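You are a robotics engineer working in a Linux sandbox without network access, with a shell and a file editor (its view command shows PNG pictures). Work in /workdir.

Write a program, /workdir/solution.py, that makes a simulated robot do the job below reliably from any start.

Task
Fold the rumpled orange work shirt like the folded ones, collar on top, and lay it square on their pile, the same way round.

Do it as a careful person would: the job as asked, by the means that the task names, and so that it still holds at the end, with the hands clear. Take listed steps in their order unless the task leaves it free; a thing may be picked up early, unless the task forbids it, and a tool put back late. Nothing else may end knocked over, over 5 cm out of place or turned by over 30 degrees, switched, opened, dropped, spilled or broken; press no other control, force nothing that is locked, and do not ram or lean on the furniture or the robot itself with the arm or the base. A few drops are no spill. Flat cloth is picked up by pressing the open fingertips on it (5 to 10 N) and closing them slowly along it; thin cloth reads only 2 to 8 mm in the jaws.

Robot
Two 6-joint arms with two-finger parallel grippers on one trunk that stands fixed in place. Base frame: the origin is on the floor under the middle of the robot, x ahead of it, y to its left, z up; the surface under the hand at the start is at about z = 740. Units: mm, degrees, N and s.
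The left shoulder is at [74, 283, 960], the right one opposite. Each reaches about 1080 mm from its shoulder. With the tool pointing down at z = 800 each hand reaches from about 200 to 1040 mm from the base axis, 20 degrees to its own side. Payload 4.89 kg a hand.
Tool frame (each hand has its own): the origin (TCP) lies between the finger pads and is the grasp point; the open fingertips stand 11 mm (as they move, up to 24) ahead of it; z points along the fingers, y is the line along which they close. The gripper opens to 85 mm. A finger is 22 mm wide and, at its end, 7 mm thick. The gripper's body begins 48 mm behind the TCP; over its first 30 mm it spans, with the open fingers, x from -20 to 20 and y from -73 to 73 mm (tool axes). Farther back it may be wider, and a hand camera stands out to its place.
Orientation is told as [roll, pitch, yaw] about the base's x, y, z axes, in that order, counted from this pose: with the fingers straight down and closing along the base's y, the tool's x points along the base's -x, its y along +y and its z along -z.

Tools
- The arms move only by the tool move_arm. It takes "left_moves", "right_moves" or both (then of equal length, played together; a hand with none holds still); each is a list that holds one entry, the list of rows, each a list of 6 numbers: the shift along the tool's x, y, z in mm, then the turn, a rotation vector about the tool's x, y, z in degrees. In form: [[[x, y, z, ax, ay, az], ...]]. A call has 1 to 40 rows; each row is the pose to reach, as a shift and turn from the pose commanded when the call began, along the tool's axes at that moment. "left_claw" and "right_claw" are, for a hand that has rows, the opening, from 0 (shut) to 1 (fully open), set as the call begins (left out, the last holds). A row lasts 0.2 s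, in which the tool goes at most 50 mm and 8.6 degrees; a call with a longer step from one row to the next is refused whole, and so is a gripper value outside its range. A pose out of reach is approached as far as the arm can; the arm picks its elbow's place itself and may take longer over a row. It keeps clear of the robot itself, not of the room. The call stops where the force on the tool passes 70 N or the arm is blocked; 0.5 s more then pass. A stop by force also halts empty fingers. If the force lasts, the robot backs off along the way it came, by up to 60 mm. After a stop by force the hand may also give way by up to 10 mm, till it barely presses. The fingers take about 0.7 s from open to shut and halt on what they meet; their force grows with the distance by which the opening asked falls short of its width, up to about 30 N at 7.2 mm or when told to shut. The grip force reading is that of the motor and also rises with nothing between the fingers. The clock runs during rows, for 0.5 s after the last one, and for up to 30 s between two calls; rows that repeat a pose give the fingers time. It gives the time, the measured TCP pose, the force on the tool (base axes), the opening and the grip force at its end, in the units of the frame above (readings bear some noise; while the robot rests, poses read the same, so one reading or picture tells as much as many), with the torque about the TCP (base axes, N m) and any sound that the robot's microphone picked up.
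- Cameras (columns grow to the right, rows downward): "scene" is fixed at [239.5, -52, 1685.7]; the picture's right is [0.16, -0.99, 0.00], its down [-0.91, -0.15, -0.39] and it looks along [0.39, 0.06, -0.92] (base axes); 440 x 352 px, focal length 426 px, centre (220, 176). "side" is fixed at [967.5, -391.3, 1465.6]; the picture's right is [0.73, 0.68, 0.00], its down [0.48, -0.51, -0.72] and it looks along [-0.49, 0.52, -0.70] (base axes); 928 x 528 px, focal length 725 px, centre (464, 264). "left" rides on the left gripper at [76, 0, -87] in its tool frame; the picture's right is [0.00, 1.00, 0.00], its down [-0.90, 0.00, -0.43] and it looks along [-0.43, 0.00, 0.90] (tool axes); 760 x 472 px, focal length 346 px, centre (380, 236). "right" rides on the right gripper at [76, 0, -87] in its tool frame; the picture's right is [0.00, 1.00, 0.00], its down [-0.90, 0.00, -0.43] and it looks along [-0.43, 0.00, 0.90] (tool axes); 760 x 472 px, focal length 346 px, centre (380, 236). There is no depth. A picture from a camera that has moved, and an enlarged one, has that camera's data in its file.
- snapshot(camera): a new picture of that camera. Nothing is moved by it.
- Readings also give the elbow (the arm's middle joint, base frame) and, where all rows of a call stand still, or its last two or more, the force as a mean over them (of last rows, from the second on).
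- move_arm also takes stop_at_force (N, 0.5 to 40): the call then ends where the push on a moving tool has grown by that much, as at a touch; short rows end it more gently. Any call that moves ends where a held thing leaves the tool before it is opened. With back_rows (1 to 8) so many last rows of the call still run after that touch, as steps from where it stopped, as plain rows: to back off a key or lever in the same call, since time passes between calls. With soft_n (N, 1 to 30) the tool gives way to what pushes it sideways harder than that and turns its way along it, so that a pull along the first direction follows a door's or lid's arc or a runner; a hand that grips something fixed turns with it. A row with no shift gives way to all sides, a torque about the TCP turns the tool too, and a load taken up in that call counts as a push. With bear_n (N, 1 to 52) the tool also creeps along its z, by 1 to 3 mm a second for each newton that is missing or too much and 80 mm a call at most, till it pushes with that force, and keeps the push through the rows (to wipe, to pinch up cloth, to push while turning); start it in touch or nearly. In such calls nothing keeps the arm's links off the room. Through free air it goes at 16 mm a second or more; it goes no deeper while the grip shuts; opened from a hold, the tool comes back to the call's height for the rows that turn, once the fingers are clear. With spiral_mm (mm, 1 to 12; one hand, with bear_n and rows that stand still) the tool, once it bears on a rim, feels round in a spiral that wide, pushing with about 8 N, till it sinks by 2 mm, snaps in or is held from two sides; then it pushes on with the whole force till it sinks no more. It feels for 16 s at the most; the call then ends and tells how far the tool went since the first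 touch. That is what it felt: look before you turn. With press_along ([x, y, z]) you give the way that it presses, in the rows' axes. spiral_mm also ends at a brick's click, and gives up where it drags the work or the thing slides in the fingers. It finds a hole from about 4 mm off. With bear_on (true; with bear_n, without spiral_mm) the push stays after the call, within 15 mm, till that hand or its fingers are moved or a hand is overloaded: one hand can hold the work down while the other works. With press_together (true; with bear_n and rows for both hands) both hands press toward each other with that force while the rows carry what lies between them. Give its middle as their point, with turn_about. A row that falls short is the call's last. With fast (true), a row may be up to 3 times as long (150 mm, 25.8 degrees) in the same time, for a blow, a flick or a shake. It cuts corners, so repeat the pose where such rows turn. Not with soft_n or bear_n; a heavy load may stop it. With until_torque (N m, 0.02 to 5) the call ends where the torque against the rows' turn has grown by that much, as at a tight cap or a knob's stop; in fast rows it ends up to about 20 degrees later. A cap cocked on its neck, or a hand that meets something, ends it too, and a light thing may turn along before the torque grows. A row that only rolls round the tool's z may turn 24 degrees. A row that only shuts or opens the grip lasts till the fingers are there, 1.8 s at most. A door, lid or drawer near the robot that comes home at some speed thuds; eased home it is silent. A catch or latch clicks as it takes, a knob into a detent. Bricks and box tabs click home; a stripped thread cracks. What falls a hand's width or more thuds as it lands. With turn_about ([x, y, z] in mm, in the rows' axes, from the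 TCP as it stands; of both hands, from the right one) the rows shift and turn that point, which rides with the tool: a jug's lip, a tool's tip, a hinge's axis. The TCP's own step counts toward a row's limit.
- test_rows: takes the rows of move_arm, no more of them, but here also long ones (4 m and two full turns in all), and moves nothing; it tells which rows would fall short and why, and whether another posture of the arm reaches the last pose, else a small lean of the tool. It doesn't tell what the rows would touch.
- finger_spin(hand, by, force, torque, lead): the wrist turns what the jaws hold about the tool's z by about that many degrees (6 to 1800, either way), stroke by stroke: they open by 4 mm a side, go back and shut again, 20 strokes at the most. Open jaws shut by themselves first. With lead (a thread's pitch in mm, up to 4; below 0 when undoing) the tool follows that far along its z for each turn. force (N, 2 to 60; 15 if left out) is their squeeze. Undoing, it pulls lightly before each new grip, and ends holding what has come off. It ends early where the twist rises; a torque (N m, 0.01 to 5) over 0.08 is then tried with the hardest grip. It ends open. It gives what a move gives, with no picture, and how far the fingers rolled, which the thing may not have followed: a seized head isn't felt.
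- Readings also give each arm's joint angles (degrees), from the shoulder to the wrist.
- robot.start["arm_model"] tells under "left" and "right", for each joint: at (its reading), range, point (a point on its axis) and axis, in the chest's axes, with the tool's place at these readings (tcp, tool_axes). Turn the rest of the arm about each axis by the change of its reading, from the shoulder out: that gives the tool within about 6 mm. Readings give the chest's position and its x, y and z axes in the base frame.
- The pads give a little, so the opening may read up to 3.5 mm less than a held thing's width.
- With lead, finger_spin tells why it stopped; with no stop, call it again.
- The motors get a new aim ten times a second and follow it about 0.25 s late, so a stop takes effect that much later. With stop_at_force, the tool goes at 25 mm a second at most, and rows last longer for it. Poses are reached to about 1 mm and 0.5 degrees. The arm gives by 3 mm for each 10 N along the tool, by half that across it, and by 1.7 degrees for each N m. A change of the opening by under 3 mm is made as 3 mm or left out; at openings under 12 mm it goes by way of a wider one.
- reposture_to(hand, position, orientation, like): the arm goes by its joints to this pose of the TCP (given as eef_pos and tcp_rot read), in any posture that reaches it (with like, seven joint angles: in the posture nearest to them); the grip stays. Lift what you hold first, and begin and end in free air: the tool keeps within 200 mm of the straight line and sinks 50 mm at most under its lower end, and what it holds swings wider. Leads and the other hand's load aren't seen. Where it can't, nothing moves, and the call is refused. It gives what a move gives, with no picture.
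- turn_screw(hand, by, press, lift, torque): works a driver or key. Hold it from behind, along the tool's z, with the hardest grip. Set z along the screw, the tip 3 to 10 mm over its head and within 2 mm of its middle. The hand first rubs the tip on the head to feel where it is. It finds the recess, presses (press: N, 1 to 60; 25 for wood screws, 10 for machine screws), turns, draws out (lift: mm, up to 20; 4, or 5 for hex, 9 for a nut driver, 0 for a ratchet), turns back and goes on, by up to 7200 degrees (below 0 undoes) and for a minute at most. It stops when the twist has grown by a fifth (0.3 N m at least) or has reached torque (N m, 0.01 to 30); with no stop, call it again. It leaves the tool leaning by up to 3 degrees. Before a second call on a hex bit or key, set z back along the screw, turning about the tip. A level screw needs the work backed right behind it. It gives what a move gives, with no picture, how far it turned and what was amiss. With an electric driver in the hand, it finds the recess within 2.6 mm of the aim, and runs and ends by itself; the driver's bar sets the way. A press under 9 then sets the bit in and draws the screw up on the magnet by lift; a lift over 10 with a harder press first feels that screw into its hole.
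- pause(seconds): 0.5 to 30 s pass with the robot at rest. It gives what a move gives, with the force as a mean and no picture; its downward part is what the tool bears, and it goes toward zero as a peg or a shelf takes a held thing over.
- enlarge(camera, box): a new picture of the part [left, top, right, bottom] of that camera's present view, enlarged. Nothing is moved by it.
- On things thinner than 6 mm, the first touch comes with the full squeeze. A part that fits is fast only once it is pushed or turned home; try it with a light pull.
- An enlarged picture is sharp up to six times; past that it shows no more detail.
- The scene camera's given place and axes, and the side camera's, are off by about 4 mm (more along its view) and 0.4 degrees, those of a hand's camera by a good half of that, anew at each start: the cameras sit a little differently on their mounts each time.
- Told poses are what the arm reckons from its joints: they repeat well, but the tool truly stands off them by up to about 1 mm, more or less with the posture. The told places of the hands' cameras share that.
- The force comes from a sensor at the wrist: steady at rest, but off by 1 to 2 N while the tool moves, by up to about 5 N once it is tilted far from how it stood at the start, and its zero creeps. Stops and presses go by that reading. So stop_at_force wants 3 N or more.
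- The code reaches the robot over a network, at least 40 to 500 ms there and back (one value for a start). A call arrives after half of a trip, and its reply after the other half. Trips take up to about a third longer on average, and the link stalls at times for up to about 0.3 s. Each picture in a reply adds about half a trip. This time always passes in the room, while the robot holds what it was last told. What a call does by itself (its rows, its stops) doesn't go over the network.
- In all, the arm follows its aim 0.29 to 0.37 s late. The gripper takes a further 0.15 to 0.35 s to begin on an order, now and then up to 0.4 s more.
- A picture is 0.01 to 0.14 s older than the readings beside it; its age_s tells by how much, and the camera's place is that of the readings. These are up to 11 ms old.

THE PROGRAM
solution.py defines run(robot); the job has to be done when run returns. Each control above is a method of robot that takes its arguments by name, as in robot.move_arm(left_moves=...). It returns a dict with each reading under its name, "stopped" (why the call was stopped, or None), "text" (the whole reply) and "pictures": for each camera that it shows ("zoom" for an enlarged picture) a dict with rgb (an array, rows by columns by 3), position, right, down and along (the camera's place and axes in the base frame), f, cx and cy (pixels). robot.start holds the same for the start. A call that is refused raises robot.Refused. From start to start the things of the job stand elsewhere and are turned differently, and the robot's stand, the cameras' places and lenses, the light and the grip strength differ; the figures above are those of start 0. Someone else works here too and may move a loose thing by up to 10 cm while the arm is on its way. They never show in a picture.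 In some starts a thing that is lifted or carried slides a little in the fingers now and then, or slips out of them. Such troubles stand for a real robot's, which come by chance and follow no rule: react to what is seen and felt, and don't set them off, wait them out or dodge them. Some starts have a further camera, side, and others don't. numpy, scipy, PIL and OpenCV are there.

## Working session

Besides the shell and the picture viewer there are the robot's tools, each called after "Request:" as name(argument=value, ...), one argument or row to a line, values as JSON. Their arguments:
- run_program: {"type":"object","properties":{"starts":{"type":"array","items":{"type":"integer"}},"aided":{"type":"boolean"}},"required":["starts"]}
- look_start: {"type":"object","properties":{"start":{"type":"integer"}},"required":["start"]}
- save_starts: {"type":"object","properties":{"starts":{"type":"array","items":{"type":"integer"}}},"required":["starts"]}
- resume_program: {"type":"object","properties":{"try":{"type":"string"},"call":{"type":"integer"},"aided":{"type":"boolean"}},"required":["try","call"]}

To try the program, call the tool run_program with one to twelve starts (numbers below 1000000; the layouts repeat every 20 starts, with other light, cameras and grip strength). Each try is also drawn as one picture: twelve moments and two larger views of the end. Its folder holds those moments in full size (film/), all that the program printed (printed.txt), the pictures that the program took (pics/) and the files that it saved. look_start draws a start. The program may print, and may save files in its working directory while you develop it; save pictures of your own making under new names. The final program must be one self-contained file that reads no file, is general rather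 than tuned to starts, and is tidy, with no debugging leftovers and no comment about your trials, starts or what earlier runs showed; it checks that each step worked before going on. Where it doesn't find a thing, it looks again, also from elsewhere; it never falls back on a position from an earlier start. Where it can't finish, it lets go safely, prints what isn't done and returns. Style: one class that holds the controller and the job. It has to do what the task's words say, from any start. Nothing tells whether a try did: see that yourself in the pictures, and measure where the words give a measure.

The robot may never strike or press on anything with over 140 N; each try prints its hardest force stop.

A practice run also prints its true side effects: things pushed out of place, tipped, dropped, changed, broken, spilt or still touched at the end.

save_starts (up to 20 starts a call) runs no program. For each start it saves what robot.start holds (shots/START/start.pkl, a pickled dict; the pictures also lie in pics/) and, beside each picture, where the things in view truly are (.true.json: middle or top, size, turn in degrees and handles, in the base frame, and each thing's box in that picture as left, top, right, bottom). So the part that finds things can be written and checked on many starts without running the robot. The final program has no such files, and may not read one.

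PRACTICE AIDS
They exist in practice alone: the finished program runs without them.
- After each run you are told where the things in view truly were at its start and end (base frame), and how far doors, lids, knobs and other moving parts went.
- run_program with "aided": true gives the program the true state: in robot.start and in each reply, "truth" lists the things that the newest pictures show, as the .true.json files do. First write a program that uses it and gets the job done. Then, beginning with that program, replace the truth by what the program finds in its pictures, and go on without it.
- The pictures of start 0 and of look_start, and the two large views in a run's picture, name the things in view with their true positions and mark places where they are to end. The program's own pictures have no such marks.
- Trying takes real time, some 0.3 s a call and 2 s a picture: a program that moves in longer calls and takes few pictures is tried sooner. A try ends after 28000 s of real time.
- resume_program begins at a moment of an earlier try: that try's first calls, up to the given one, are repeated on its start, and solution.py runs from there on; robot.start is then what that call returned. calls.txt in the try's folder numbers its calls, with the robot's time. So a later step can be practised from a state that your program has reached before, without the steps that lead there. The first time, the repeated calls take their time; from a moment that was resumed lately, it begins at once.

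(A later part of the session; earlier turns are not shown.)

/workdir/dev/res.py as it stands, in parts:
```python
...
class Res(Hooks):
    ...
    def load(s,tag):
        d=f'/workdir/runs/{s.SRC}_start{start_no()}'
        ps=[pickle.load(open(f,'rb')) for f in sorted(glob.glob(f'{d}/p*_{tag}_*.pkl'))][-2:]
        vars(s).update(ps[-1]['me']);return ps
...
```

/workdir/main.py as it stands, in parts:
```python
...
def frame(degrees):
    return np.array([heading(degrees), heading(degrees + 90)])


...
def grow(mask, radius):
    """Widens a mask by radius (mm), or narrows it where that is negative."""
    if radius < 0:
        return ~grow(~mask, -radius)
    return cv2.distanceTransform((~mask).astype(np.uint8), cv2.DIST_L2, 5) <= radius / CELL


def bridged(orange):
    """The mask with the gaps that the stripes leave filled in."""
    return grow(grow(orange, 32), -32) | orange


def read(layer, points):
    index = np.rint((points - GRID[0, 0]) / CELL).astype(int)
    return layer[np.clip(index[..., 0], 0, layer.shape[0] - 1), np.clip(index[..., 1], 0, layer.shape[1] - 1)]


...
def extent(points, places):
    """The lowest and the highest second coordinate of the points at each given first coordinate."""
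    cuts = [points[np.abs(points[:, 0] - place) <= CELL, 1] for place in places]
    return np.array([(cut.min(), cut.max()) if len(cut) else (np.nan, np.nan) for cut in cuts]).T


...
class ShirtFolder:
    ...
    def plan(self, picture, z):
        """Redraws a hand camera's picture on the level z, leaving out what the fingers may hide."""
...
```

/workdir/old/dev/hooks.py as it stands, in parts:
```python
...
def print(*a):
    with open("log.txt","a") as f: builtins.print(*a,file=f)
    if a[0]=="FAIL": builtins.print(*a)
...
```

Request:
run_program(
  starts=[110000,121021,132042,143063,154087,165109,176130,187151,198176,209197,320219,431233],
)

```text
start 110000: the program ran to its end; ended at 151 s after 68 calls; force stops 0; side effects: none; picture: runs/069_start110000/film.png
truly, at the start (base frame, mm): orange work shirt middle [629.0, 27.0, 759.0], its own corners (two of the hem, then the upper outer ends) [[885.0, 308.0, 742.0], [886.0, -183.0, 742.0], [582.0, -128.0, 741.0], [421.0, 181.0, 741.0]], the middle of its top edge [500.0, -132.0, 747.0], 52% lying open; folded work shirt middle [710.0, -471.0, 769.0], turned -97.0 degrees
truly, at the end (base frame, mm): orange work shirt middle [695.0, -473.0, 794.0], its own corners (two of the hem, then the upper outer ends) [[793.0, -385.0, 791.0], [798.0, -564.0, 794.0], [785.0, -484.0, 787.0], [807.0, -489.0, 786.0]], the middle of its top edge [877.0, -497.0, 781.0], 28% lying open
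The shirt lies folded on the pile.

start 121021: the program ran to its end; ended at 154 s after 71 calls; force stops 0; side effects: none; picture: runs/069_start121021/film.png
truly, at the start (base frame, mm): orange work shirt middle [612.0, 82.0, 759.0], its own corners (two of the hem, then the upper outer ends) [[912.0, 316.0, 742.0], [831.0, -168.0, 742.0], [540.0, -63.0, 741.0], [433.0, 269.0, 741.0]], the middle of its top edge [459.0, -54.0, 747.0], 52% lying open; folded work shirt middle [700.0, -436.0, 769.0], turned -92.0 degrees; folded work shirt middle [705.0, -435.0, 749.0], turned -94.0 degrees
truly, at the end (base frame, mm): orange work shirt middle [688.0, -439.0, 792.0], its own corners (two of the hem, then the upper outer ends) [[803.0, -326.0, 783.0], [796.0, -555.0, 798.0], [785.0, -465.0, 782.0], [796.0, -456.0, 790.0]], the middle of its top edge [869.0, -440.0, 782.0], 29% lying open
The shirt lies folded on the pile.

start 132042: the program ran to its end; ended at 128 s after 65 calls; force stops 0; side effects: none; picture: runs/069_start132042/film.png
truly, at the start (base frame, mm): orange work shirt middle [598.0, 104.0, 759.0], its own corners (two of the hem, then the upper outer ends) [[903.0, 332.0, 742.0], [812.0, -150.0, 742.0], [524.0, -40.0, 741.0], [423.0, 294.0, 741.0]], the middle of its top edge [442.0, -29.0, 747.0], 52% lying open; folded work shirt middle [750.0, -348.0, 769.0], turned -104.0 degrees; folded work shirt middle [753.0, -340.0, 749.0], turned -107.0 degrees
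truly, at the end (base frame, mm): orange work shirt middle [734.0, -346.0, 794.0], its own corners (two of the hem, then the upper outer ends) [[847.0, -274.0, 790.0], [827.0, -461.0, 784.0], [824.0, -372.0, 781.0], [835.0, -396.0, 785.0]], the middle of its top edge [911.0, -390.0, 781.0], 29% lying open
The shirt lies folded on the pile.

start 143063: the program ran to its end; ended at 149 s after 67 calls; force stops 0; side effects: none; picture: runs/069_start143063/film.png
truly, at the start (base frame, mm): orange work shirt middle [665.0, 62.0, 759.0], its own corners (two of the hem, then the upper outer ends) [[965.0, 296.0, 742.0], [884.0, -188.0, 742.0], [593.0, -83.0, 741.0], [486.0, 249.0, 741.0]], the middle of its top edge [512.0, -74.0, 747.0], 52% lying open; folded work shirt middle [774.0, -449.0, 769.0], turned -98.0 degrees; folded work shirt middle [778.0, -448.0, 749.0], turned -101.0 degrees
truly, at the end (base frame, mm): orange work shirt middle [761.0, -453.0, 794.0], its own corners (two of the hem, then the upper outer ends) [[884.0, -422.0, 787.0], [868.0, -559.0, 795.0], [857.0, -487.0, 782.0], [875.0, -444.0, 790.0]], the middle of its top edge [938.0, -469.0, 789.0], 28% lying open
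The shirt lies folded on the pile.

start 154087: the program ran to its end; ended at 138 s after 69 calls; force stops 0; side effects: none; picture: runs/069_start154087/film.png
truly, at the start (base frame, mm): orange work shirt middle [607.0, -21.0, 759.0], its own corners (two of the hem, then the upper outer ends) [[895.0, 227.0, 742.0], [837.0, -260.0, 742.0], [542.0, -169.0, 741.0], [419.0, 157.0, 741.0]], the middle of its top edge [460.0, -164.0, 747.0], 52% lying open; folded work shirt middle [702.0, -536.0, 769.0], turned -78.0 degrees; folded work shirt middle [704.0, -526.0, 749.0], turned -81.0 degrees
truly, at the end (base frame, mm): orange work shirt middle [696.0, -545.0, 793.0], its own corners (two of the hem, then the upper outer ends) [[813.0, -444.0, 796.0], [840.0, -599.0, 790.0], [795.0, -548.0, 786.0], [796.0, -527.0, 796.0]], the middle of its top edge [869.0, -496.0, 781.0], 28% lying open
The shirt lies folded on the pile.

start 165109: the program ran to its end; ended at 159 s after 69 calls; force stops 0; side effects: none; picture: runs/069_start165109/film.png
truly, at the start (base frame, mm): orange work shirt middle [469.0, 8.0, 759.0], its own corners (two of the hem, then the upper outer ends) [[781.0, 226.0, 742.0], [674.0, -253.0, 742.0], [389.0, -133.0, 741.0], [300.0, 204.0, 741.0]], the middle of its top edge [308.0, -119.0, 747.0], 52% lying open; folded work shirt middle [417.0, -513.0, 769.0], turned -92.0 degrees; folded work shirt middle [423.0, -512.0, 749.0], turned -94.0 degrees
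truly, at the end (base frame, mm): orange work shirt middle [394.0, -514.0, 793.0], its own corners (two of the hem, then the upper outer ends) [[518.0, -427.0, 783.0], [517.0, -602.0, 789.0], [477.0, -523.0, 791.0], [504.0, -505.0, 786.0]], the middle of its top edge [579.0, -519.0, 781.0], 28% lying open
The shirt lies folded on the pile.

start 176130: the program ran to its end; ended at 146 s after 71 calls; force stops 0; side effects: none; picture: runs/069_start176130/film.png
truly, at the start (base frame, mm): orange work shirt middle [636.0, -45.0, 759.0], its own corners (two of the hem, then the upper outer ends) [[938.0, 186.0, 742.0], [853.0, -297.0, 742.0], [564.0, -190.0, 741.0], [458.0, 143.0, 741.0]], the middle of its top edge [482.0, -180.0, 747.0], 52% lying open; folded work shirt middle [751.0, -521.0, 769.0], turned -85.0 degrees; folded work shirt middle [754.0, -513.0, 749.0], turned -88.0 degrees
truly, at the end (base frame, mm): orange work shirt middle [733.0, -524.0, 792.0], its own corners (two of the hem, then the upper outer ends) [[819.0, -371.0, 800.0], [867.0, -601.0, 784.0], [830.0, -592.0, 798.0], [832.0, -533.0, 798.0]], the middle of its top edge [921.0, -504.0, 781.0], 28% lying open
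The shirt lies folded on the pile.

start 187151: the program ran to its end; ended at 130 s after 67 calls; force stops 0; side effects: none; picture: runs/069_start187151/film.png
truly, at the start (base frame, mm): orange work shirt middle [621.0, 242.0, 759.0], its own corners (two of the hem, then the upper outer ends) [[916.0, 482.0, 742.0], [845.0, -3.0, 742.0], [553.0, 95.0, 741.0], [438.0, 424.0, 741.0]], the middle of its top edge [471.0, 103.0, 747.0], 52% lying open; folded work shirt middle [673.0, -249.0, 769.0], turned -84.0 degrees; folded work shirt middle [676.0, -239.0, 749.0], turned -87.0 degrees
truly, at the end (base frame, mm): orange work shirt middle [657.0, -251.0, 791.0], its own corners (two of the hem, then the upper outer ends) [[770.0, -154.0, 796.0], [775.0, -336.0, 799.0], [750.0, -307.0, 799.0], [764.0, -284.0, 797.0]], the middle of its top edge [837.0, -227.0, 781.0], 28% lying open
The shirt lies folded on the pile.

start 198176: the program ran to its end; ended at 151 s after 71 calls; force stops 0; side effects: none; picture: runs/069_start198176/film.png
truly, at the start (base frame, mm): orange work shirt middle [603.0, -22.0, 759.0], its own corners (two of the hem, then the upper outer ends) [[883.0, 235.0, 742.0], [841.0, -254.0, 742.0], [543.0, -173.0, 741.0], [409.0, 149.0, 741.0]], the middle of its top edge [461.0, -170.0, 747.0], 52% lying open; folded work shirt middle [645.0, -482.0, 769.0], turned -99.0 degrees; folded work shirt middle [650.0, -480.0, 749.0], turned -102.0 degrees
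truly, at the end (base frame, mm): orange work shirt middle [632.0, -489.0, 792.0], its own corners (two of the hem, then the upper outer ends) [[745.0, -383.0, 790.0], [732.0, -629.0, 787.0], [721.0, -558.0, 785.0], [759.0, -498.0, 784.0]], the middle of its top edge [818.0, -530.0, 781.0], 30% lying open
The shirt lies folded on the pile.

start 209197: the program ran to its end; ended at 151 s after 69 calls; force stops 0; side effects: none; picture: runs/069_start209197/film.png
truly, at the start (base frame, mm): orange work shirt middle [641.0, 93.0, 759.0], its own corners (two of the hem, then the upper outer ends) [[880.0, 388.0, 742.0], [910.0, -101.0, 742.0], [604.0, -65.0, 741.0], [424.0, 234.0, 741.0]], the middle of its top edge [522.0, -74.0, 747.0], 52% lying open; folded work shirt middle [723.0, -419.0, 769.0], turned -83.0 degrees; folded work shirt middle [726.0, -408.0, 749.0], turned -86.0 degrees
truly, at the end (base frame, mm): orange work shirt middle [711.0, -424.0, 793.0], its own corners (two of the hem, then the upper outer ends) [[826.0, -351.0, 787.0], [821.0, -518.0, 796.0], [813.0, -429.0, 782.0], [821.0, -417.0, 787.0]], the middle of its top edge [889.0, -394.0, 781.0], 28% lying open
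The shirt lies folded on the pile.

start 320219: the program ran to its end; ended at 167 s after 72 calls; force stops 0; side effects: none; picture: runs/069_start320219/film.png
truly, at the start (base frame, mm): orange work shirt middle [671.0, -3.0, 759.0], its own corners (two of the hem, then the upper outer ends) [[960.0, 244.0, 742.0], [901.0, -243.0, 742.0], [606.0, -152.0, 741.0], [483.0, 175.0, 741.0]], the middle of its top edge [524.0, -146.0, 747.0], 52% lying open; folded work shirt middle [693.0, -502.0, 769.0], turned -101.0 degrees; folded work shirt middle [697.0, -498.0, 749.0], turned -103.0 degrees
truly, at the end (base frame, mm): orange work shirt middle [682.0, -507.0, 793.0], its own corners (two of the hem, then the upper outer ends) [[796.0, -447.0, 781.0], [779.0, -616.0, 794.0], [773.0, -542.0, 782.0], [782.0, -550.0, 789.0]], the middle of its top edge [860.0, -544.0, 781.0], 28% lying open
The shirt lies folded on the pile.

start 431233: the program ran to its end; ended at 154 s after 70 calls; force stops 0; side effects: none; picture: runs/069_start431233/film.png
truly, at the start (base frame, mm): orange work shirt middle [597.0, 82.0, 759.0], its own corners (two of the hem, then the upper outer ends) [[906.0, 304.0, 742.0], [805.0, -176.0, 742.0], [519.0, -60.0, 741.0], [425.0, 276.0, 741.0]], the middle of its top edge [438.0, -47.0, 746.0], 52% lying open; folded work shirt middle [650.0, -423.0, 769.0], turned -92.0 degrees; folded work shirt middle [655.0, -422.0, 749.0], turned -94.0 degrees
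truly, at the end (base frame, mm): orange work shirt middle [634.0, -425.0, 792.0], its own corners (two of the hem, then the upper outer ends) [[743.0, -383.0, 789.0], [755.0, -501.0, 790.0], [738.0, -427.0, 786.0], [748.0, -445.0, 793.0]], the middle of its top edge [822.0, -428.0, 781.0], 30% lying open
The shirt lies folded on the pile.
```

```bash
cd /workdir; python3 fin.py
```

```text
110000 L 0 left  134  134  135  137  135 right  136  135  133  137  137 | box 137 140 185 187 size 277x371 collar  -2 skew -1.7
121021 L 1 left  132  135  140  147  149 right  142  141  143  141  138 | box 149 144 187 186 size 293x373 collar   0 skew -0.7
132042 L 2 left  135  133  144  150  153 right  131  135  139  141  144 | box 153 147 183 190 size 300x373 collar  -2 skew -0.2
143063 L 3 left  135  131  132  133  132 right  136  133  137  138  135 | box 135 138 189 182 size 273x371 collar   2 skew -0.1
154087 L 7 left  134  131  133  134  133 right  144  143  146  146  145 | box 136 148 192 180 size 284x372 collar   4 skew -0.1
165109 L 9 left  131  130  136  136  133 right  133  136  138  136  135 | box 139 139 176 197 size 278x373 collar  -6 skew -1.6
176130 L10 left  114  140  139  147  144 right  125  125  128  128  126 | box 150 129 180 189 size 279x369 collar   8 skew -2.3
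187151 L11 left  134  134  140  136  139 right  130  132  134  135  137 | box 141 137 181 189 size 278x370 collar  -2 skew -1.9
198176 L16 left  133  128  135  143  143 right  144  150  155  157  160 | box 145 160 189 191 size 305x380 collar -20 skew -3.7
209197 L17 left  136  132  133  133  133 right  128  136  139  139  141 | box 137 145 186 185 size 282x371 collar   0 skew -2.3
320219 L19 left  133  131  134  136  136 right  138  141  143  145  143 | box 137 145 190 181 size 282x371 collar  -8 skew -0.4
431233 L13 left  137  140  147  154  154 right  131  138  140  146  145 | box 155 146 185 198 size 301x383 collar   6 skew -0.8
```

View /workdir/m.png

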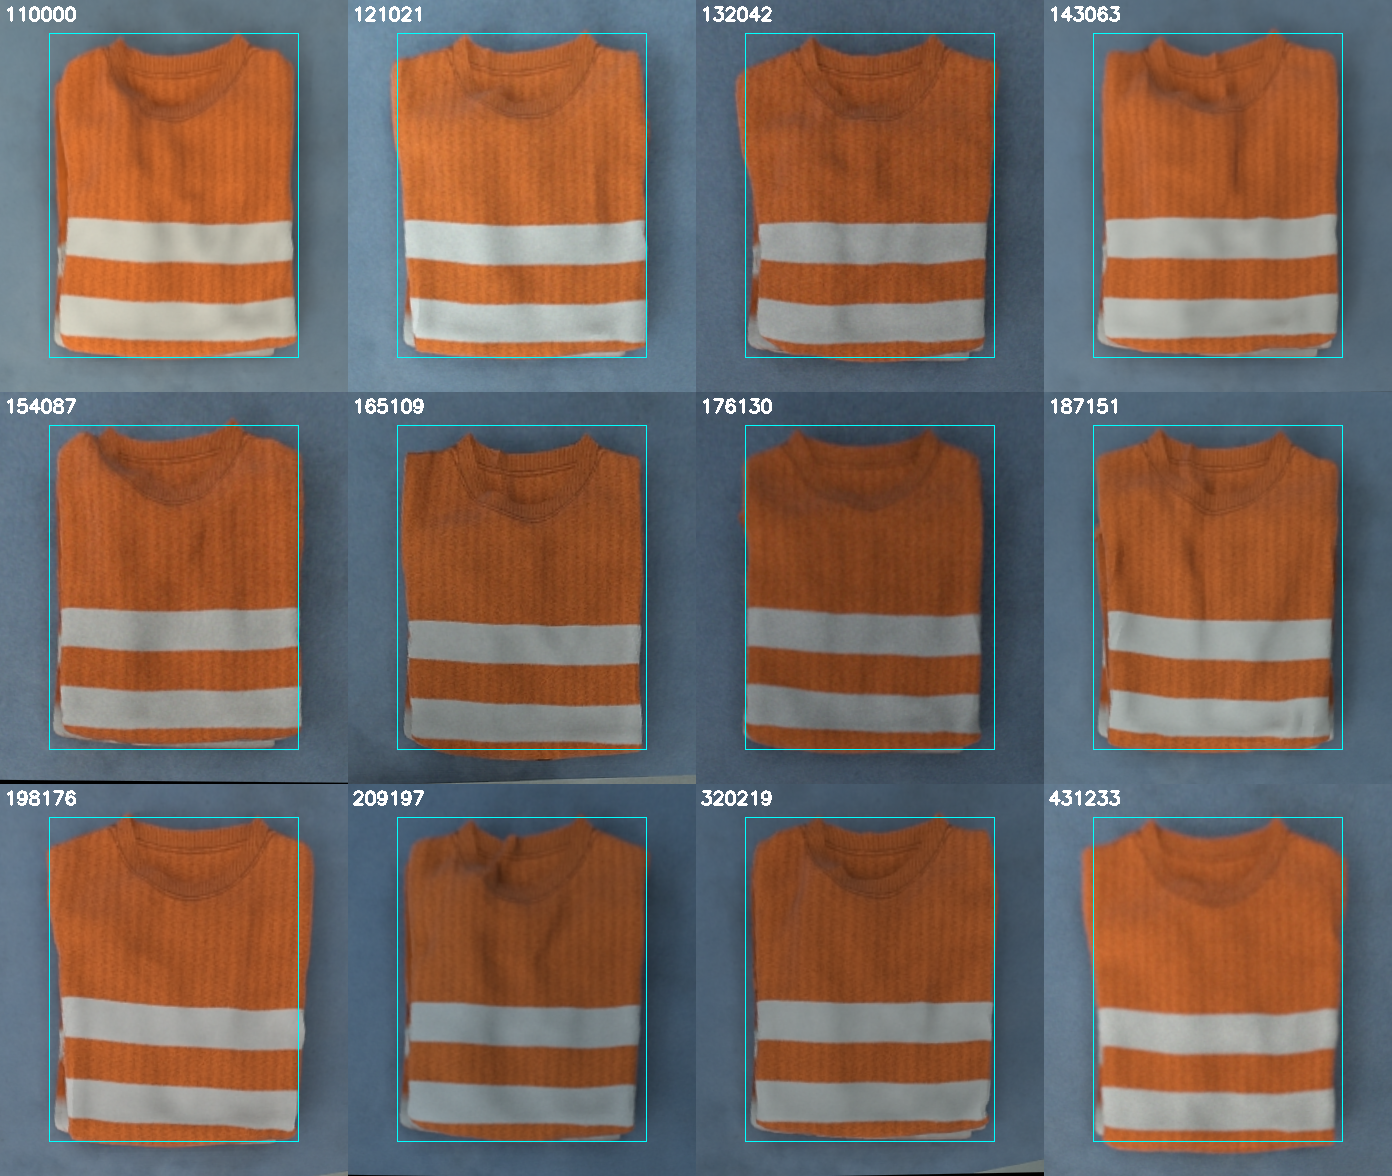

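Request:
run_program(
  starts=[115004,126025,137046,148068,159092,260114,371135,482158,593176,604191,715209,826227],
)

```text
start 115004: the program ran to its end; ended at 146 s after 67 calls; force stops 0; side effects: none; picture: runs/070_start115004/film.png
truly, at the start (base frame, mm): orange work shirt middle [682.0, 51.0, 759.0], its own corners (two of the hem, then the upper outer ends) [[970.0, 299.0, 742.0], [912.0, -188.0, 742.0], [617.0, -97.0, 741.0], [494.0, 229.0, 741.0]], the middle of its top edge [535.0, -92.0, 747.0], 52% lying open; folded work shirt middle [737.0, -434.0, 769.0], turned -83.0 degrees; folded work shirt middle [740.0, -422.0, 749.0], turned -85.0 degrees
truly, at the end (base frame, mm): orange work shirt middle [727.0, -431.0, 792.0], its own corners (two of the hem, then the upper outer ends) [[835.0, -304.0, 784.0], [856.0, -511.0, 786.0], [825.0, -455.0, 791.0], [839.0, -387.0, 781.0]], the middle of its top edge [910.0, -411.0, 781.0], 29% lying open
The shirt lies folded on the pile.

start 126025: the program ran to its end; ended at 146 s after 70 calls; force stops 0; side effects: none; picture: runs/070_start126025/film.png
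truly, at the start (base frame, mm): orange work shirt middle [525.0, 53.0, 759.0], its own corners (two of the hem, then the upper outer ends) [[815.0, 299.0, 742.0], [754.0, -188.0, 742.0], [459.0, -95.0, 741.0], [338.0, 232.0, 741.0]], the middle of its top edge [377.0, -90.0, 747.0], 52% lying open; folded work shirt middle [491.0, -420.0, 769.0], turned -97.0 degrees; folded work shirt middle [496.0, -421.0, 749.0], turned -99.0 degrees
truly, at the end (base frame, mm): orange work shirt middle [477.0, -420.0, 793.0], its own corners (two of the hem, then the upper outer ends) [[598.0, -348.0, 781.0], [586.0, -537.0, 799.0], [565.0, -453.0, 793.0], [590.0, -442.0, 792.0]], the middle of its top edge [660.0, -461.0, 781.0], 28% lying open
The shirt lies folded on the pile.

start 137046: the program ran to its end; ended at 132 s after 66 calls; force stops 0; side effects: none; picture: runs/070_start137046/film.png
truly, at the start (base frame, mm): orange work shirt middle [597.0, 43.0, 759.0], its own corners (two of the hem, then the upper outer ends) [[930.0, 227.0, 742.0], [775.0, -238.0, 742.0], [504.0, -89.0, 741.0], [449.0, 255.0, 741.0]], the middle of its top edge [425.0, -68.0, 747.0], 52% lying open; folded work shirt middle [628.0, -426.0, 769.0], turned -88.0 degrees; folded work shirt middle [634.0, -420.0, 749.0], turned -91.0 degrees
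truly, at the end (base frame, mm): orange work shirt middle [616.0, -429.0, 791.0], its own corners (two of the hem, then the upper outer ends) [[743.0, -347.0, 798.0], [748.0, -507.0, 785.0], [713.0, -422.0, 786.0], [714.0, -459.0, 792.0]], the middle of its top edge [796.0, -431.0, 781.0], 28% lying open
The shirt lies folded on the pile.

start 148068: the program ran to its end; ended at 178 s after 81 calls; force stops 0; side effects: none; picture: runs/070_start148068/film.png
truly, at the start (base frame, mm): orange work shirt middle [592.0, 70.0, 759.0], its own corners (two of the hem, then the upper outer ends) [[910.0, 278.0, 742.0], [790.0, -198.0, 742.0], [509.0, -69.0, 741.0], [429.0, 270.0, 741.0]], the middle of its top edge [428.0, -53.0, 746.0], 52% lying open; folded work shirt middle [656.0, -427.0, 769.0], turned -75.0 degrees; folded work shirt middle [657.0, -420.0, 749.0], turned -78.0 degrees
truly, at the end (base frame, mm): orange work shirt middle [651.0, -438.0, 793.0], its own corners (two of the hem, then the upper outer ends) [[765.0, -343.0, 781.0], [794.0, -474.0, 796.0], [753.0, -442.0, 788.0], [759.0, -437.0, 794.0]], the middle of its top edge [825.0, -397.0, 781.0], 28% lying open
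The shirt lies folded on the pile.

start 159092: the program ran to its end; ended at 147 s after 67 calls; force stops 0; side effects: none; picture: runs/070_start159092/film.png
truly, at the start (base frame, mm): orange work shirt middle [613.0, 48.0, 759.0], its own corners (two of the hem, then the upper outer ends) [[825.0, 363.0, 742.0], [899.0, -122.0, 742.0], [590.0, -113.0, 741.0], [385.0, 169.0, 741.0]], the middle of its top edge [510.0, -129.0, 747.0], 52% lying open; folded work shirt middle [629.0, -480.0, 769.0], turned -74.0 degrees; folded work shirt middle [629.0, -474.0, 749.0], turned -77.0 degrees
truly, at the end (base frame, mm): orange work shirt middle [606.0, -481.0, 792.0], its own corners (two of the hem, then the upper outer ends) [[693.0, -344.0, 790.0], [754.0, -517.0, 788.0], [677.0, -443.0, 790.0], [703.0, -472.0, 796.0]], the middle of its top edge [773.0, -424.0, 781.0], 28% lying open
The shirt lies folded on the pile.

start 260114: the program ran to its end; ended at 146 s after 65 calls; force stops 0; side effects: none; picture: runs/070_start260114/film.png
truly, at the start (base frame, mm): orange work shirt middle [545.0, 156.0, 759.0], its own corners (two of the hem, then the upper outer ends) [[838.0, 399.0, 742.0], [771.0, -87.0, 742.0], [478.0, 9.0, 741.0], [360.0, 337.0, 741.0]], the middle of its top edge [396.0, 16.0, 747.0], 52% lying open; folded work shirt middle [575.0, -339.0, 769.0], turned -84.0 degrees; folded work shirt middle [578.0, -329.0, 749.0], turned -86.0 degrees
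truly, at the end (base frame, mm): orange work shirt middle [567.0, -349.0, 791.0], its own corners (two of the hem, then the upper outer ends) [[687.0, -240.0, 797.0], [709.0, -412.0, 788.0], [670.0, -344.0, 793.0], [677.0, -347.0, 804.0]], the middle of its top edge [738.0, -338.0, 781.0], 29% lying open
The shirt lies folded on the pile.

start 371135: the program ran to its end; ended at 175 s after 81 calls; force stops 0; side effects: none; picture: runs/070_start371135/film.png
truly, at the start (base frame, mm): orange work shirt middle [562.0, -14.0, 759.0], its own corners (two of the hem, then the upper outer ends) [[880.0, 195.0, 742.0], [760.0, -281.0, 742.0], [479.0, -154.0, 741.0], [398.0, 186.0, 741.0]], the middle of its top edge [398.0, -138.0, 747.0], 52% lying open; folded work shirt middle [622.0, -498.0, 769.0], turned -85.0 degrees; folded work shirt middle [626.0, -490.0, 749.0], turned -88.0 degrees
truly, at the end (base frame, mm): orange work shirt middle [605.0, -505.0, 792.0], its own corners (two of the hem, then the upper outer ends) [[683.0, -359.0, 809.0], [726.0, -614.0, 801.0], [698.0, -514.0, 790.0], [709.0, -481.0, 789.0]], the middle of its top edge [794.0, -500.0, 781.0], 30% lying open
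The shirt lies folded on the pile.

start 482158: the program ran to its end; ended at 143 s after 70 calls; force stops 0; side effects: none; picture: runs/070_start482158/film.png
truly, at the start (base frame, mm): orange work shirt middle [466.0, 215.0, 759.0], its own corners (two of the hem, then the upper outer ends) [[762.0, 454.0, 742.0], [689.0, -31.0, 742.0], [397.0, 69.0, 741.0], [284.0, 399.0, 741.0]], the middle of its top edge [315.0, 77.0, 747.0], 52% lying open; folded work shirt middle [565.0, -294.0, 769.0], turned -80.0 degrees; folded work shirt middle [567.0, -281.0, 749.0], turned -83.0 degrees
truly, at the end (base frame, mm): orange work shirt middle [552.0, -295.0, 792.0], its own corners (two of the hem, then the upper outer ends) [[637.0, -161.0, 793.0], [678.0, -353.0, 797.0], [653.0, -311.0, 790.0], [664.0, -280.0, 789.0]], the middle of its top edge [732.0, -267.0, 781.0], 29% lying open
The shirt lies folded on the pile.

start 593176: the program ran to its end; ended at 153 s after 72 calls; force stops 0; side effects: none; picture: runs/070_start593176/film.png
truly, at the start (base frame, mm): orange work shirt middle [603.0, -23.0, 759.0], its own corners (two of the hem, then the upper outer ends) [[883.0, 234.0, 742.0], [841.0, -254.0, 742.0], [543.0, -173.0, 741.0], [409.0, 149.0, 741.0]], the middle of its top edge [461.0, -170.0, 747.0], 52% lying open; folded work shirt middle [645.0, -483.0, 769.0], turned -99.0 degrees; folded work shirt middle [649.0, -480.0, 749.0], turned -102.0 degrees
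truly, at the end (base frame, mm): orange work shirt middle [635.0, -481.0, 792.0], its own corners (two of the hem, then the upper outer ends) [[782.0, -397.0, 786.0], [743.0, -602.0, 791.0], [726.0, -551.0, 792.0], [735.0, -503.0, 786.0]], the middle of its top edge [814.0, -499.0, 781.0], 29% lying open
The shirt lies folded on the pile.

start 604191: the program ran to its end; ended at 154 s after 71 calls; force stops 0; side effects: none; picture: runs/070_start604191/film.png
truly, at the start (base frame, mm): orange work shirt middle [621.0, 242.0, 759.0], its own corners (two of the hem, then the upper outer ends) [[916.0, 482.0, 742.0], [845.0, -3.0, 742.0], [553.0, 95.0, 741.0], [438.0, 424.0, 741.0]], the middle of its top edge [471.0, 103.0, 747.0], 52% lying open; folded work shirt middle [673.0, -249.0, 769.0], turned -84.0 degrees; folded work shirt middle [676.0, -239.0, 749.0], turned -87.0 degrees
truly, at the end (base frame, mm): orange work shirt middle [659.0, -250.0, 791.0], its own corners (two of the hem, then the upper outer ends) [[774.0, -150.0, 789.0], [785.0, -358.0, 796.0], [756.0, -254.0, 785.0], [777.0, -271.0, 790.0]], the middle of its top edge [844.0, -248.0, 781.0], 29% lying open
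The shirt lies folded on the pile.

start 715209: the program ran to its end; ended at 146 s after 71 calls; force stops 0; side effects: none; picture: runs/070_start715209/film.png
truly, at the start (base frame, mm): orange work shirt middle [469.0, 8.0, 759.0], its own corners (two of the hem, then the upper outer ends) [[781.0, 225.0, 742.0], [674.0, -253.0, 742.0], [389.0, -133.0, 741.0], [300.0, 204.0, 741.0]], the middle of its top edge [308.0, -119.0, 747.0], 52% lying open; folded work shirt middle [417.0, -514.0, 769.0], turned -92.0 degrees; folded work shirt middle [422.0, -512.0, 749.0], turned -94.0 degrees
truly, at the end (base frame, mm): orange work shirt middle [403.0, -509.0, 792.0], its own corners (two of the hem, then the upper outer ends) [[541.0, -445.0, 798.0], [532.0, -610.0, 795.0], [499.0, -539.0, 791.0], [518.0, -486.0, 786.0]], the middle of its top edge [584.0, -512.0, 781.0], 29% lying open
The shirt lies folded on the pile.

start 826227: the program ran to its end; ended at 147 s after 71 calls; force stops 0; side effects: none; picture: runs/070_start826227/film.png
truly, at the start (base frame, mm): orange work shirt middle [607.0, -21.0, 759.0], its own corners (two of the hem, then the upper outer ends) [[895.0, 227.0, 742.0], [837.0, -260.0, 742.0], [542.0, -169.0, 741.0], [419.0, 157.0, 741.0]], the middle of its top edge [460.0, -164.0, 747.0], 52% lying open; folded work shirt middle [702.0, -536.0, 769.0], turned -78.0 degrees; folded work shirt middle [704.0, -526.0, 749.0], turned -81.0 degrees
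truly, at the end (base frame, mm): orange work shirt middle [685.0, -546.0, 792.0], its own corners (two of the hem, then the upper outer ends) [[767.0, -401.0, 801.0], [810.0, -638.0, 795.0], [779.0, -546.0, 784.0], [790.0, -539.0, 794.0]], the middle of its top edge [859.0, -512.0, 784.0], 29% lying open
The shirt lies folded on the pile.
```

```bash
cd /workdir; python3 fin.py; cat runs/069_*/printed.txt runs/070_*/printed.txt | sort | uniq -c
```

```text
115004 L 4 left  137  144  150  154  154 right  139  135  134  136  134 | box 155 139 188 186 size 295x374 collar   0 skew  1.1
126025 L 5 left  131  131  138  144  144 right  135  138  140  144  138 | box 145 145 184 188 size 290x372 collar -18 skew -2.6
137046 L 6 left  132  127  131  135  136 right  132  137  146  151  153 | box 136 155 184 180 size 291x365 collar -12 skew -2.7
148068 L 8 left  133  129  131  132  133 right  133  145  149  148  146 | box 134 149 192 177 size 283x369 collar -22 skew -4.5
159092 L12 left  139  147  153  143  144 right  132  130  130  132  131 | box 154 135 176 197 size 289x372 collar   6 skew -1.1
260114 L14 left  132  130  132  138  139 right  144  152  156  157  163 | box 140 164 184 181 size 304x366 collar -12 skew -2.7
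371135 L15 left  132  130  137  135  134 right  145  151  154  155  158 | box 138 159 182 198 size 297x380 collar -16 skew -4.3
482158 L18 left  127  128  133  143  141 right  140  145  145  144  146 | box 143 147 186 187 size 290x373 collar  -8 skew -1.9
593176 L16 left  129  136  139  143  143 right  142  142  147  149  147 | box 143 150 192 180 size 293x372 collar   8 skew  0.6
604191 L11 left  138  142  148  143  145 right  130  136  134  139  137 | box 154 140 187 190 size 295x377 collar -14 skew -2.5
715209 L 9 left  135  144  153  154  157 right  135  138  136  140  139 | box 157 140 186 187 size 297x373 collar   6 skew  0.6
826227 L 7 left  132  133  136  142  143 right  144  145  152  154  151 | box 144 155 175 187 size 300x363 collar  -4 skew -2.0
     24 The shirt lies folded on the pile.
```

View /workdir/m.png

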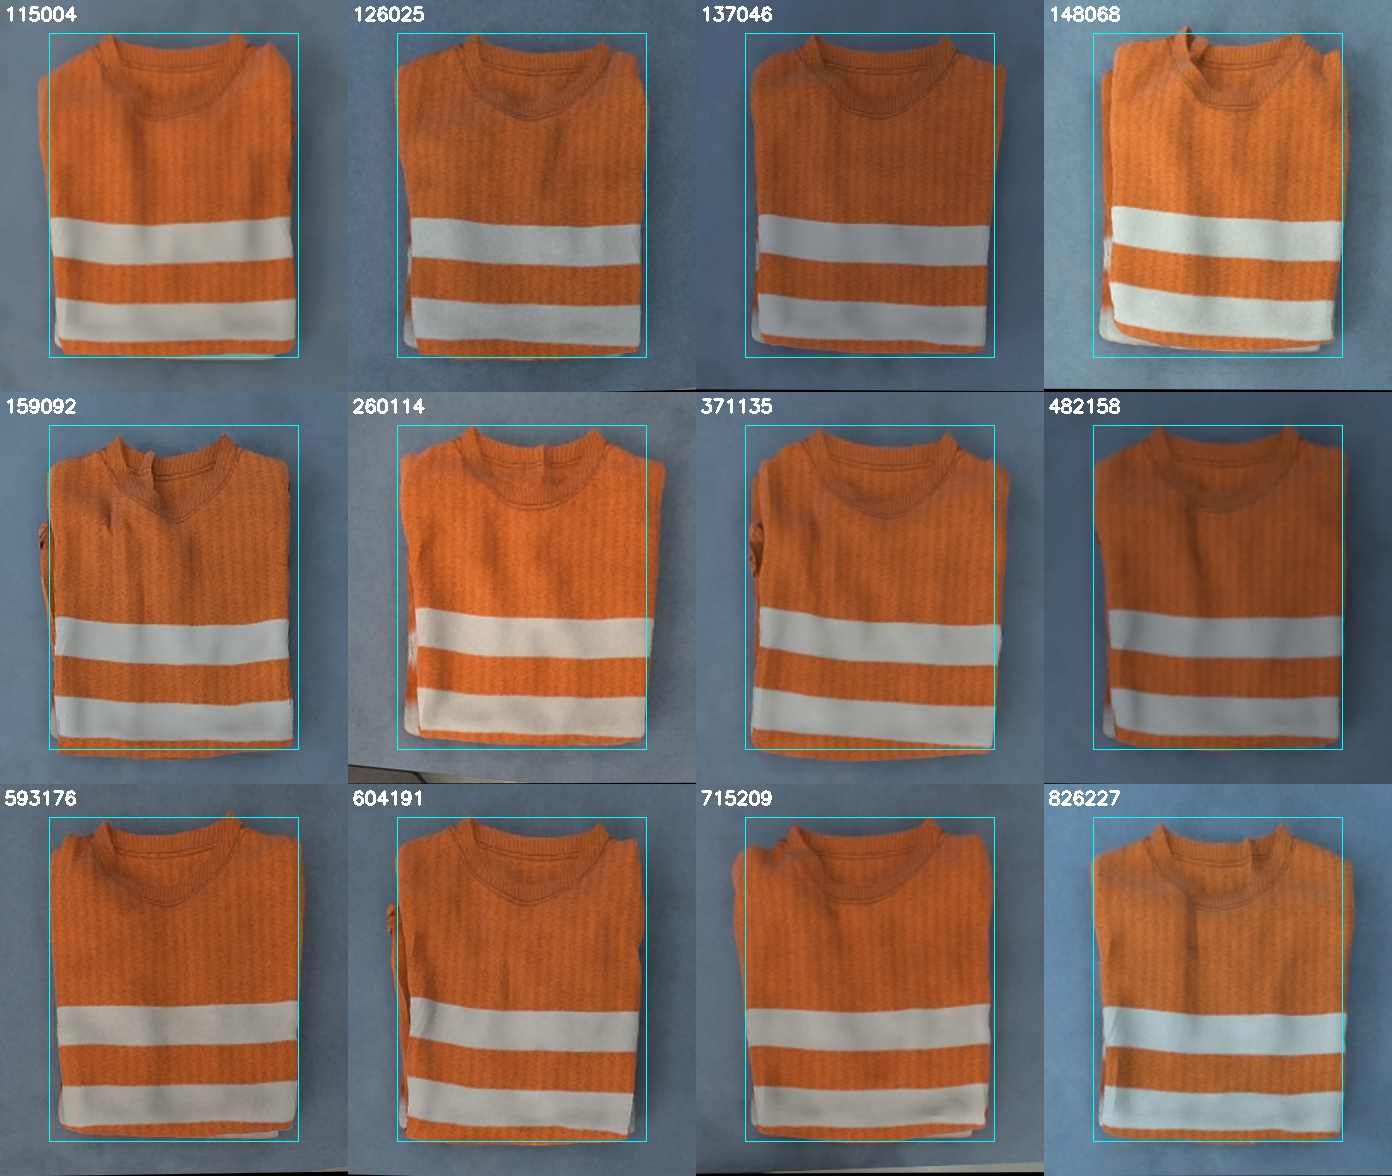

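```bash
cd /workdir; cp main.py old/main069.py; cat > t19.py <<'F'
import cv2,numpy as np,glob,sys,os,pickle,json,main as S
from scipy.ndimage import grey_opening
L=pickle.load(open('lay.pkl','rb'));F=S.ShirtFolder.__new__(S.ShirtFolder);F.table_edge=None;R=[];D={}
for N in '033 039 040 048 051 058 059 060 069 070'.split():
  for d in glob.glob(f'runs/{N}_*'):
    n=int(d.split('start')[1]);c,a=np.array(L[n%20]['c'])[:2],L[n%20]['a']
    if n in(7009,404,406,409): continue
    j=sorted(glob.glob(d+'/pics/*_right.json'))[-3 if n in(148068,371135) else -1];p={k:np.array(v) for k,v in json.load(open(j)).items()};p['rgb']=cv2.imread(j[:-4]+'png')[...,::-1].copy()
    pl=F.plan(p,795);g=(S.GRID-c)@S.frame(a).T;orange=pl['orange']&(abs(g)<300).all(2);o=S.bridged(orange)
    D[N,n]=dict(points=g[o],stripes=g[S.grow(o&~orange,-8)],p=p,c=c,a=a)
pickle.dump(D,open('tops.pkl','wb'))
F
python3 t19.py; cat > t20.py <<'F'
import cv2,numpy as np,pickle,main as S,sys
from scipy.ndimage import grey_opening
D=pickle.load(open('tops.pkl','rb'));R=[];places=np.arange(-20,171,4)
for (N,n),d in D.items():
    for side in(1,-1):
        raw=S.extent(d['points']*[1,side],places)[1];e=np.fmax(raw,130);b=e-grey_opening(e,15);b2=e-grey_opening(e,25)
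        # chest edge: from the upper stripe's end to the shoulder
        sh=np.nanmin(raw[(places>=108)&(places<=124)]); st=d['stripes']*[1,side];se=np.nanmedian(S.extent(st,np.arange(-84,-59,4))[1])+8
        line=np.interp(places,[-70,116],[se,sh]);o=np.where(places<112,raw-line,-99)
        R.append((b.max(),b2.max(),np.nanmax(o),places[np.nanargmax(o)],e.max(),int(N),n,side))
R=np.array(R);np.set_printoptions(suppress=True,precision=1,linewidth=150)
top=R[np.argsort(-np.nan_to_num(R[:,2]))[:20]];print(len(R));print(top);print(R[np.argsort(-R[:,0])[:16]])
ims=[];res=.5
for r in top:
    d=D['%03d'%r[5],int(r[6])];p=d['p']
    X,Y=np.meshgrid(np.arange(180,-110,-res*1.5),np.arange(180,105,-res)*r[7],indexing='ij')
    q=np.dstack([d['c']+np.dstack([X,Y])@S.frame(d['a']),X*0+795])-p['position'];dd=q@p['along']
    im=cv2.remap(p['rgb'],(p['cx']+p['f']*(q@p['right'])/dd-.5).astype('f4'),(p['cy']+p['f']*(q@p['down'])/dd-.5).astype('f4'),cv2.INTER_CUBIC)
    for k in range(0,150,20): im[::8,k]=(0,255,255)
    cv2.putText(im,'%d %+d'%(r[6],r[7]),(4,16),0,.5,(255,255,255),1);ims.append(im)
cv2.imwrite('m.png',np.vstack([np.hstack(ims[:10]),np.hstack(ims[10:])])[...,::-1])
F
python3 t20.py 2>/dev/null
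```

```text
226
[[     2.       7.5    191.7    -20.     165.9     33.     323.       1. ]
 [     1.9      3.      88.3    -20.     133.      70.  148068.       1. ]
 [     2.9      5.8     75.7    -16.     138.2     33.     302.       1. ]
 [     1.8      2.6     63.1    -20.     132.6     33.     367.       1. ]
 [     2.5      3.1     60.7    -16.     134.9     39.   12341.       1. ]
 [     1.9      2.6     52.7    -12.     137.3     33.     315.       1. ]
 [     1.8      2.4     49.1    -16.     142.3     39.  777717.       1. ]
 [     1.7      2.      48.9    -20.     132.      39.    5000.       1. ]
 [     2.3      3.4     47.8    -16.     134.1     39.  150004.       1. ]
 [     5.6      7.8     46.7    -16.     153.7     70.  604191.       1. ]
 [     1.5      4.4     45.1    -20.     156.1     59.  219197.       1. ]
 [     3.1      7.2     44.6    -16.     144.7     69.  198176.       1. ]
 [     1.8      2.1     43.4    -16.     132.4     51.     401.      -1. ]
 [     2.1      2.3     42.9    -16.     132.3     48.    7011.       1. ]
 [     1.9      4.8     39.9    -20.     134.8     60.   47046.       1. ]
 [     2.       4.4     39.2    -12.     147.      51.     412.       1. ]
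 [     2.5      5.4     35.9    -12.     145.2     48.    7007.       1. ]
 [     3.8      5.7     35.8    -20.     150.8     58.    7048.       1. ]
 [     5.8      7.9     35.5    -20.     147.9     69.  176130.       1. ]
 [     2.8      5.2     35.2    -20.     146.5     48.    7014.       1. ]]
[[    12.5     13.2     17.9     92.     158.7     60.  281136.      -1. ]
 [    11.5     17.3     18.5     80.     151.3     59.   97151.       1. ]
 [    10.5     15.4     31.8    -20.     148.9     70.  371135.       1. ]
 [     9.8     10.1     11.4    -20.     155.2     70.  148068.      -1. ]
 [     8.5     13.2      7.     -20.     155.6     39.   12341.      -1. ]
 [     6.8      8.3      8.9    100.     151.2     58.    7056.      -1. ]
 [     6.8     13.       9.6     -4.     165.5     48.    7011.      -1. ]
 [     6.8      8.7      8.2    -20.     163.5     70.  260114.      -1. ]
 [     6.3      7.1     32.1    -20.     151.5     40.    6004.       1. ]
 [     6.3     13.6      7.1    100.     152.8     58.    7058.       1. ]
 [     6.       9.5      6.     -16.     152.3     58.    7043.      -1. ]
 [     5.9     11.2      7.9     92.     156.7     51.    7038.       1. ]
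 [     5.8      6.8     10.       0.     146.1     69.  132042.      -1. ]
 [     5.8      7.9     35.5    -20.     147.9     69.  176130.       1. ]
 [     5.8     11.9      6.2    -16.     147.6     39.  480012.      -1. ]
 [     5.7     12.9      5.7    -12.     154.5     48.    7019.       1. ]]
```

View /workdir/m.png

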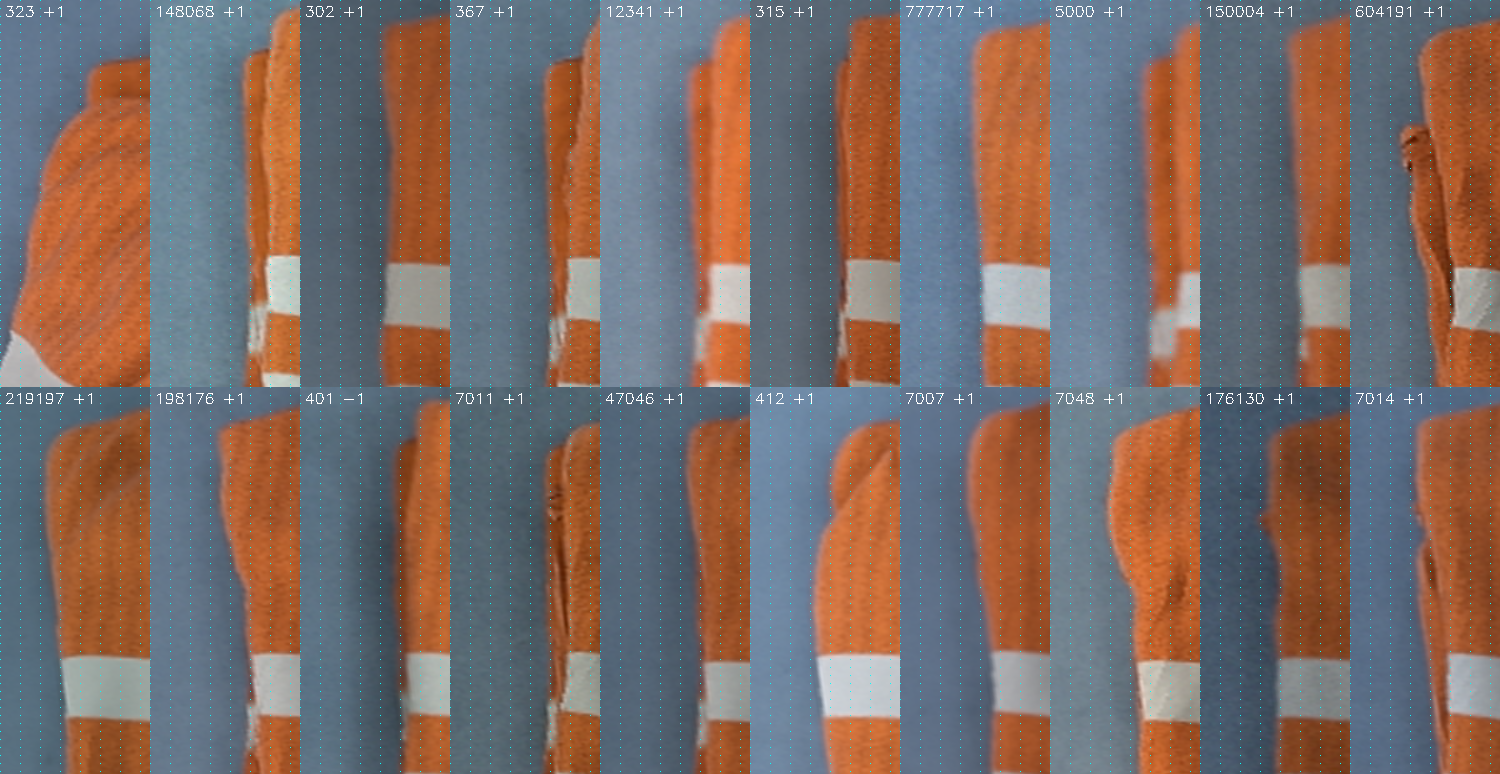

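```bash
cd /workdir; python3 - <<'F'
s=open('t20.py').read()
a=s.index("        # chest edge");b=s.index("        R.append")
s=s[:a]+"        o=np.where(places[:-4]<=112,e[:-4]-e[4:],-99)\n"+s[b:]
s=s.replace(";print(R[np.argsort(-R[:,0])[:16]])","")
open('t21.py','w').write(s)
F
python3 t21.py 2>/dev/null
```

```text
226
[[     3.7      6.8     13.9    112.     171.5     40.    6000.       1. ]
 [    12.5     13.2     12.7     96.     158.7     60.  281136.      -1. ]
 [     6.3     13.6     10.7    112.     152.8     58.    7058.       1. ]
 [     2.       7.5      9.9     80.     165.9     33.     323.       1. ]
 [     5.6      7.8      9.6     80.     153.7     70.  604191.       1. ]
 [    10.5     15.4      9.4     68.     148.9     70.  371135.       1. ]
 [    11.5     17.3      7.6     88.     151.3     59.   97151.       1. ]
 [     3.6      8.7      7.4    112.     166.9     58.    7053.       1. ]
 [     4.3      4.3      7.4     80.     140.9     40.    6018.       1. ]
 [     5.9     11.2      6.7    112.     156.7     51.    7038.       1. ]
 [     1.9      3.8      6.6    112.     153.1     58.    7046.       1. ]
 [     6.8      8.3      6.5    104.     151.2     58.    7056.      -1. ]
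 [     3.3      8.       6.3     64.     154.1     70.  159092.       1. ]
 [     3.9      8.7      6.3    112.     156.1     59.   42042.       1. ]
 [     5.       9.3      6.3    112.     143.8     39.  555514.      -1. ]
 [     5.4      7.       6.      96.     144.8     60.   36025.       1. ]
 [     6.3      7.1      5.9     56.     151.5     40.    6004.       1. ]
 [     3.8      9.1      5.5    112.     155.3     51.    7029.       1. ]
 [     3.3      5.1      4.6     80.     143.9     69.  121021.      -1. ]
 [     3.4      8.2      4.6    108.     150.      33.     353.      -1. ]]
```

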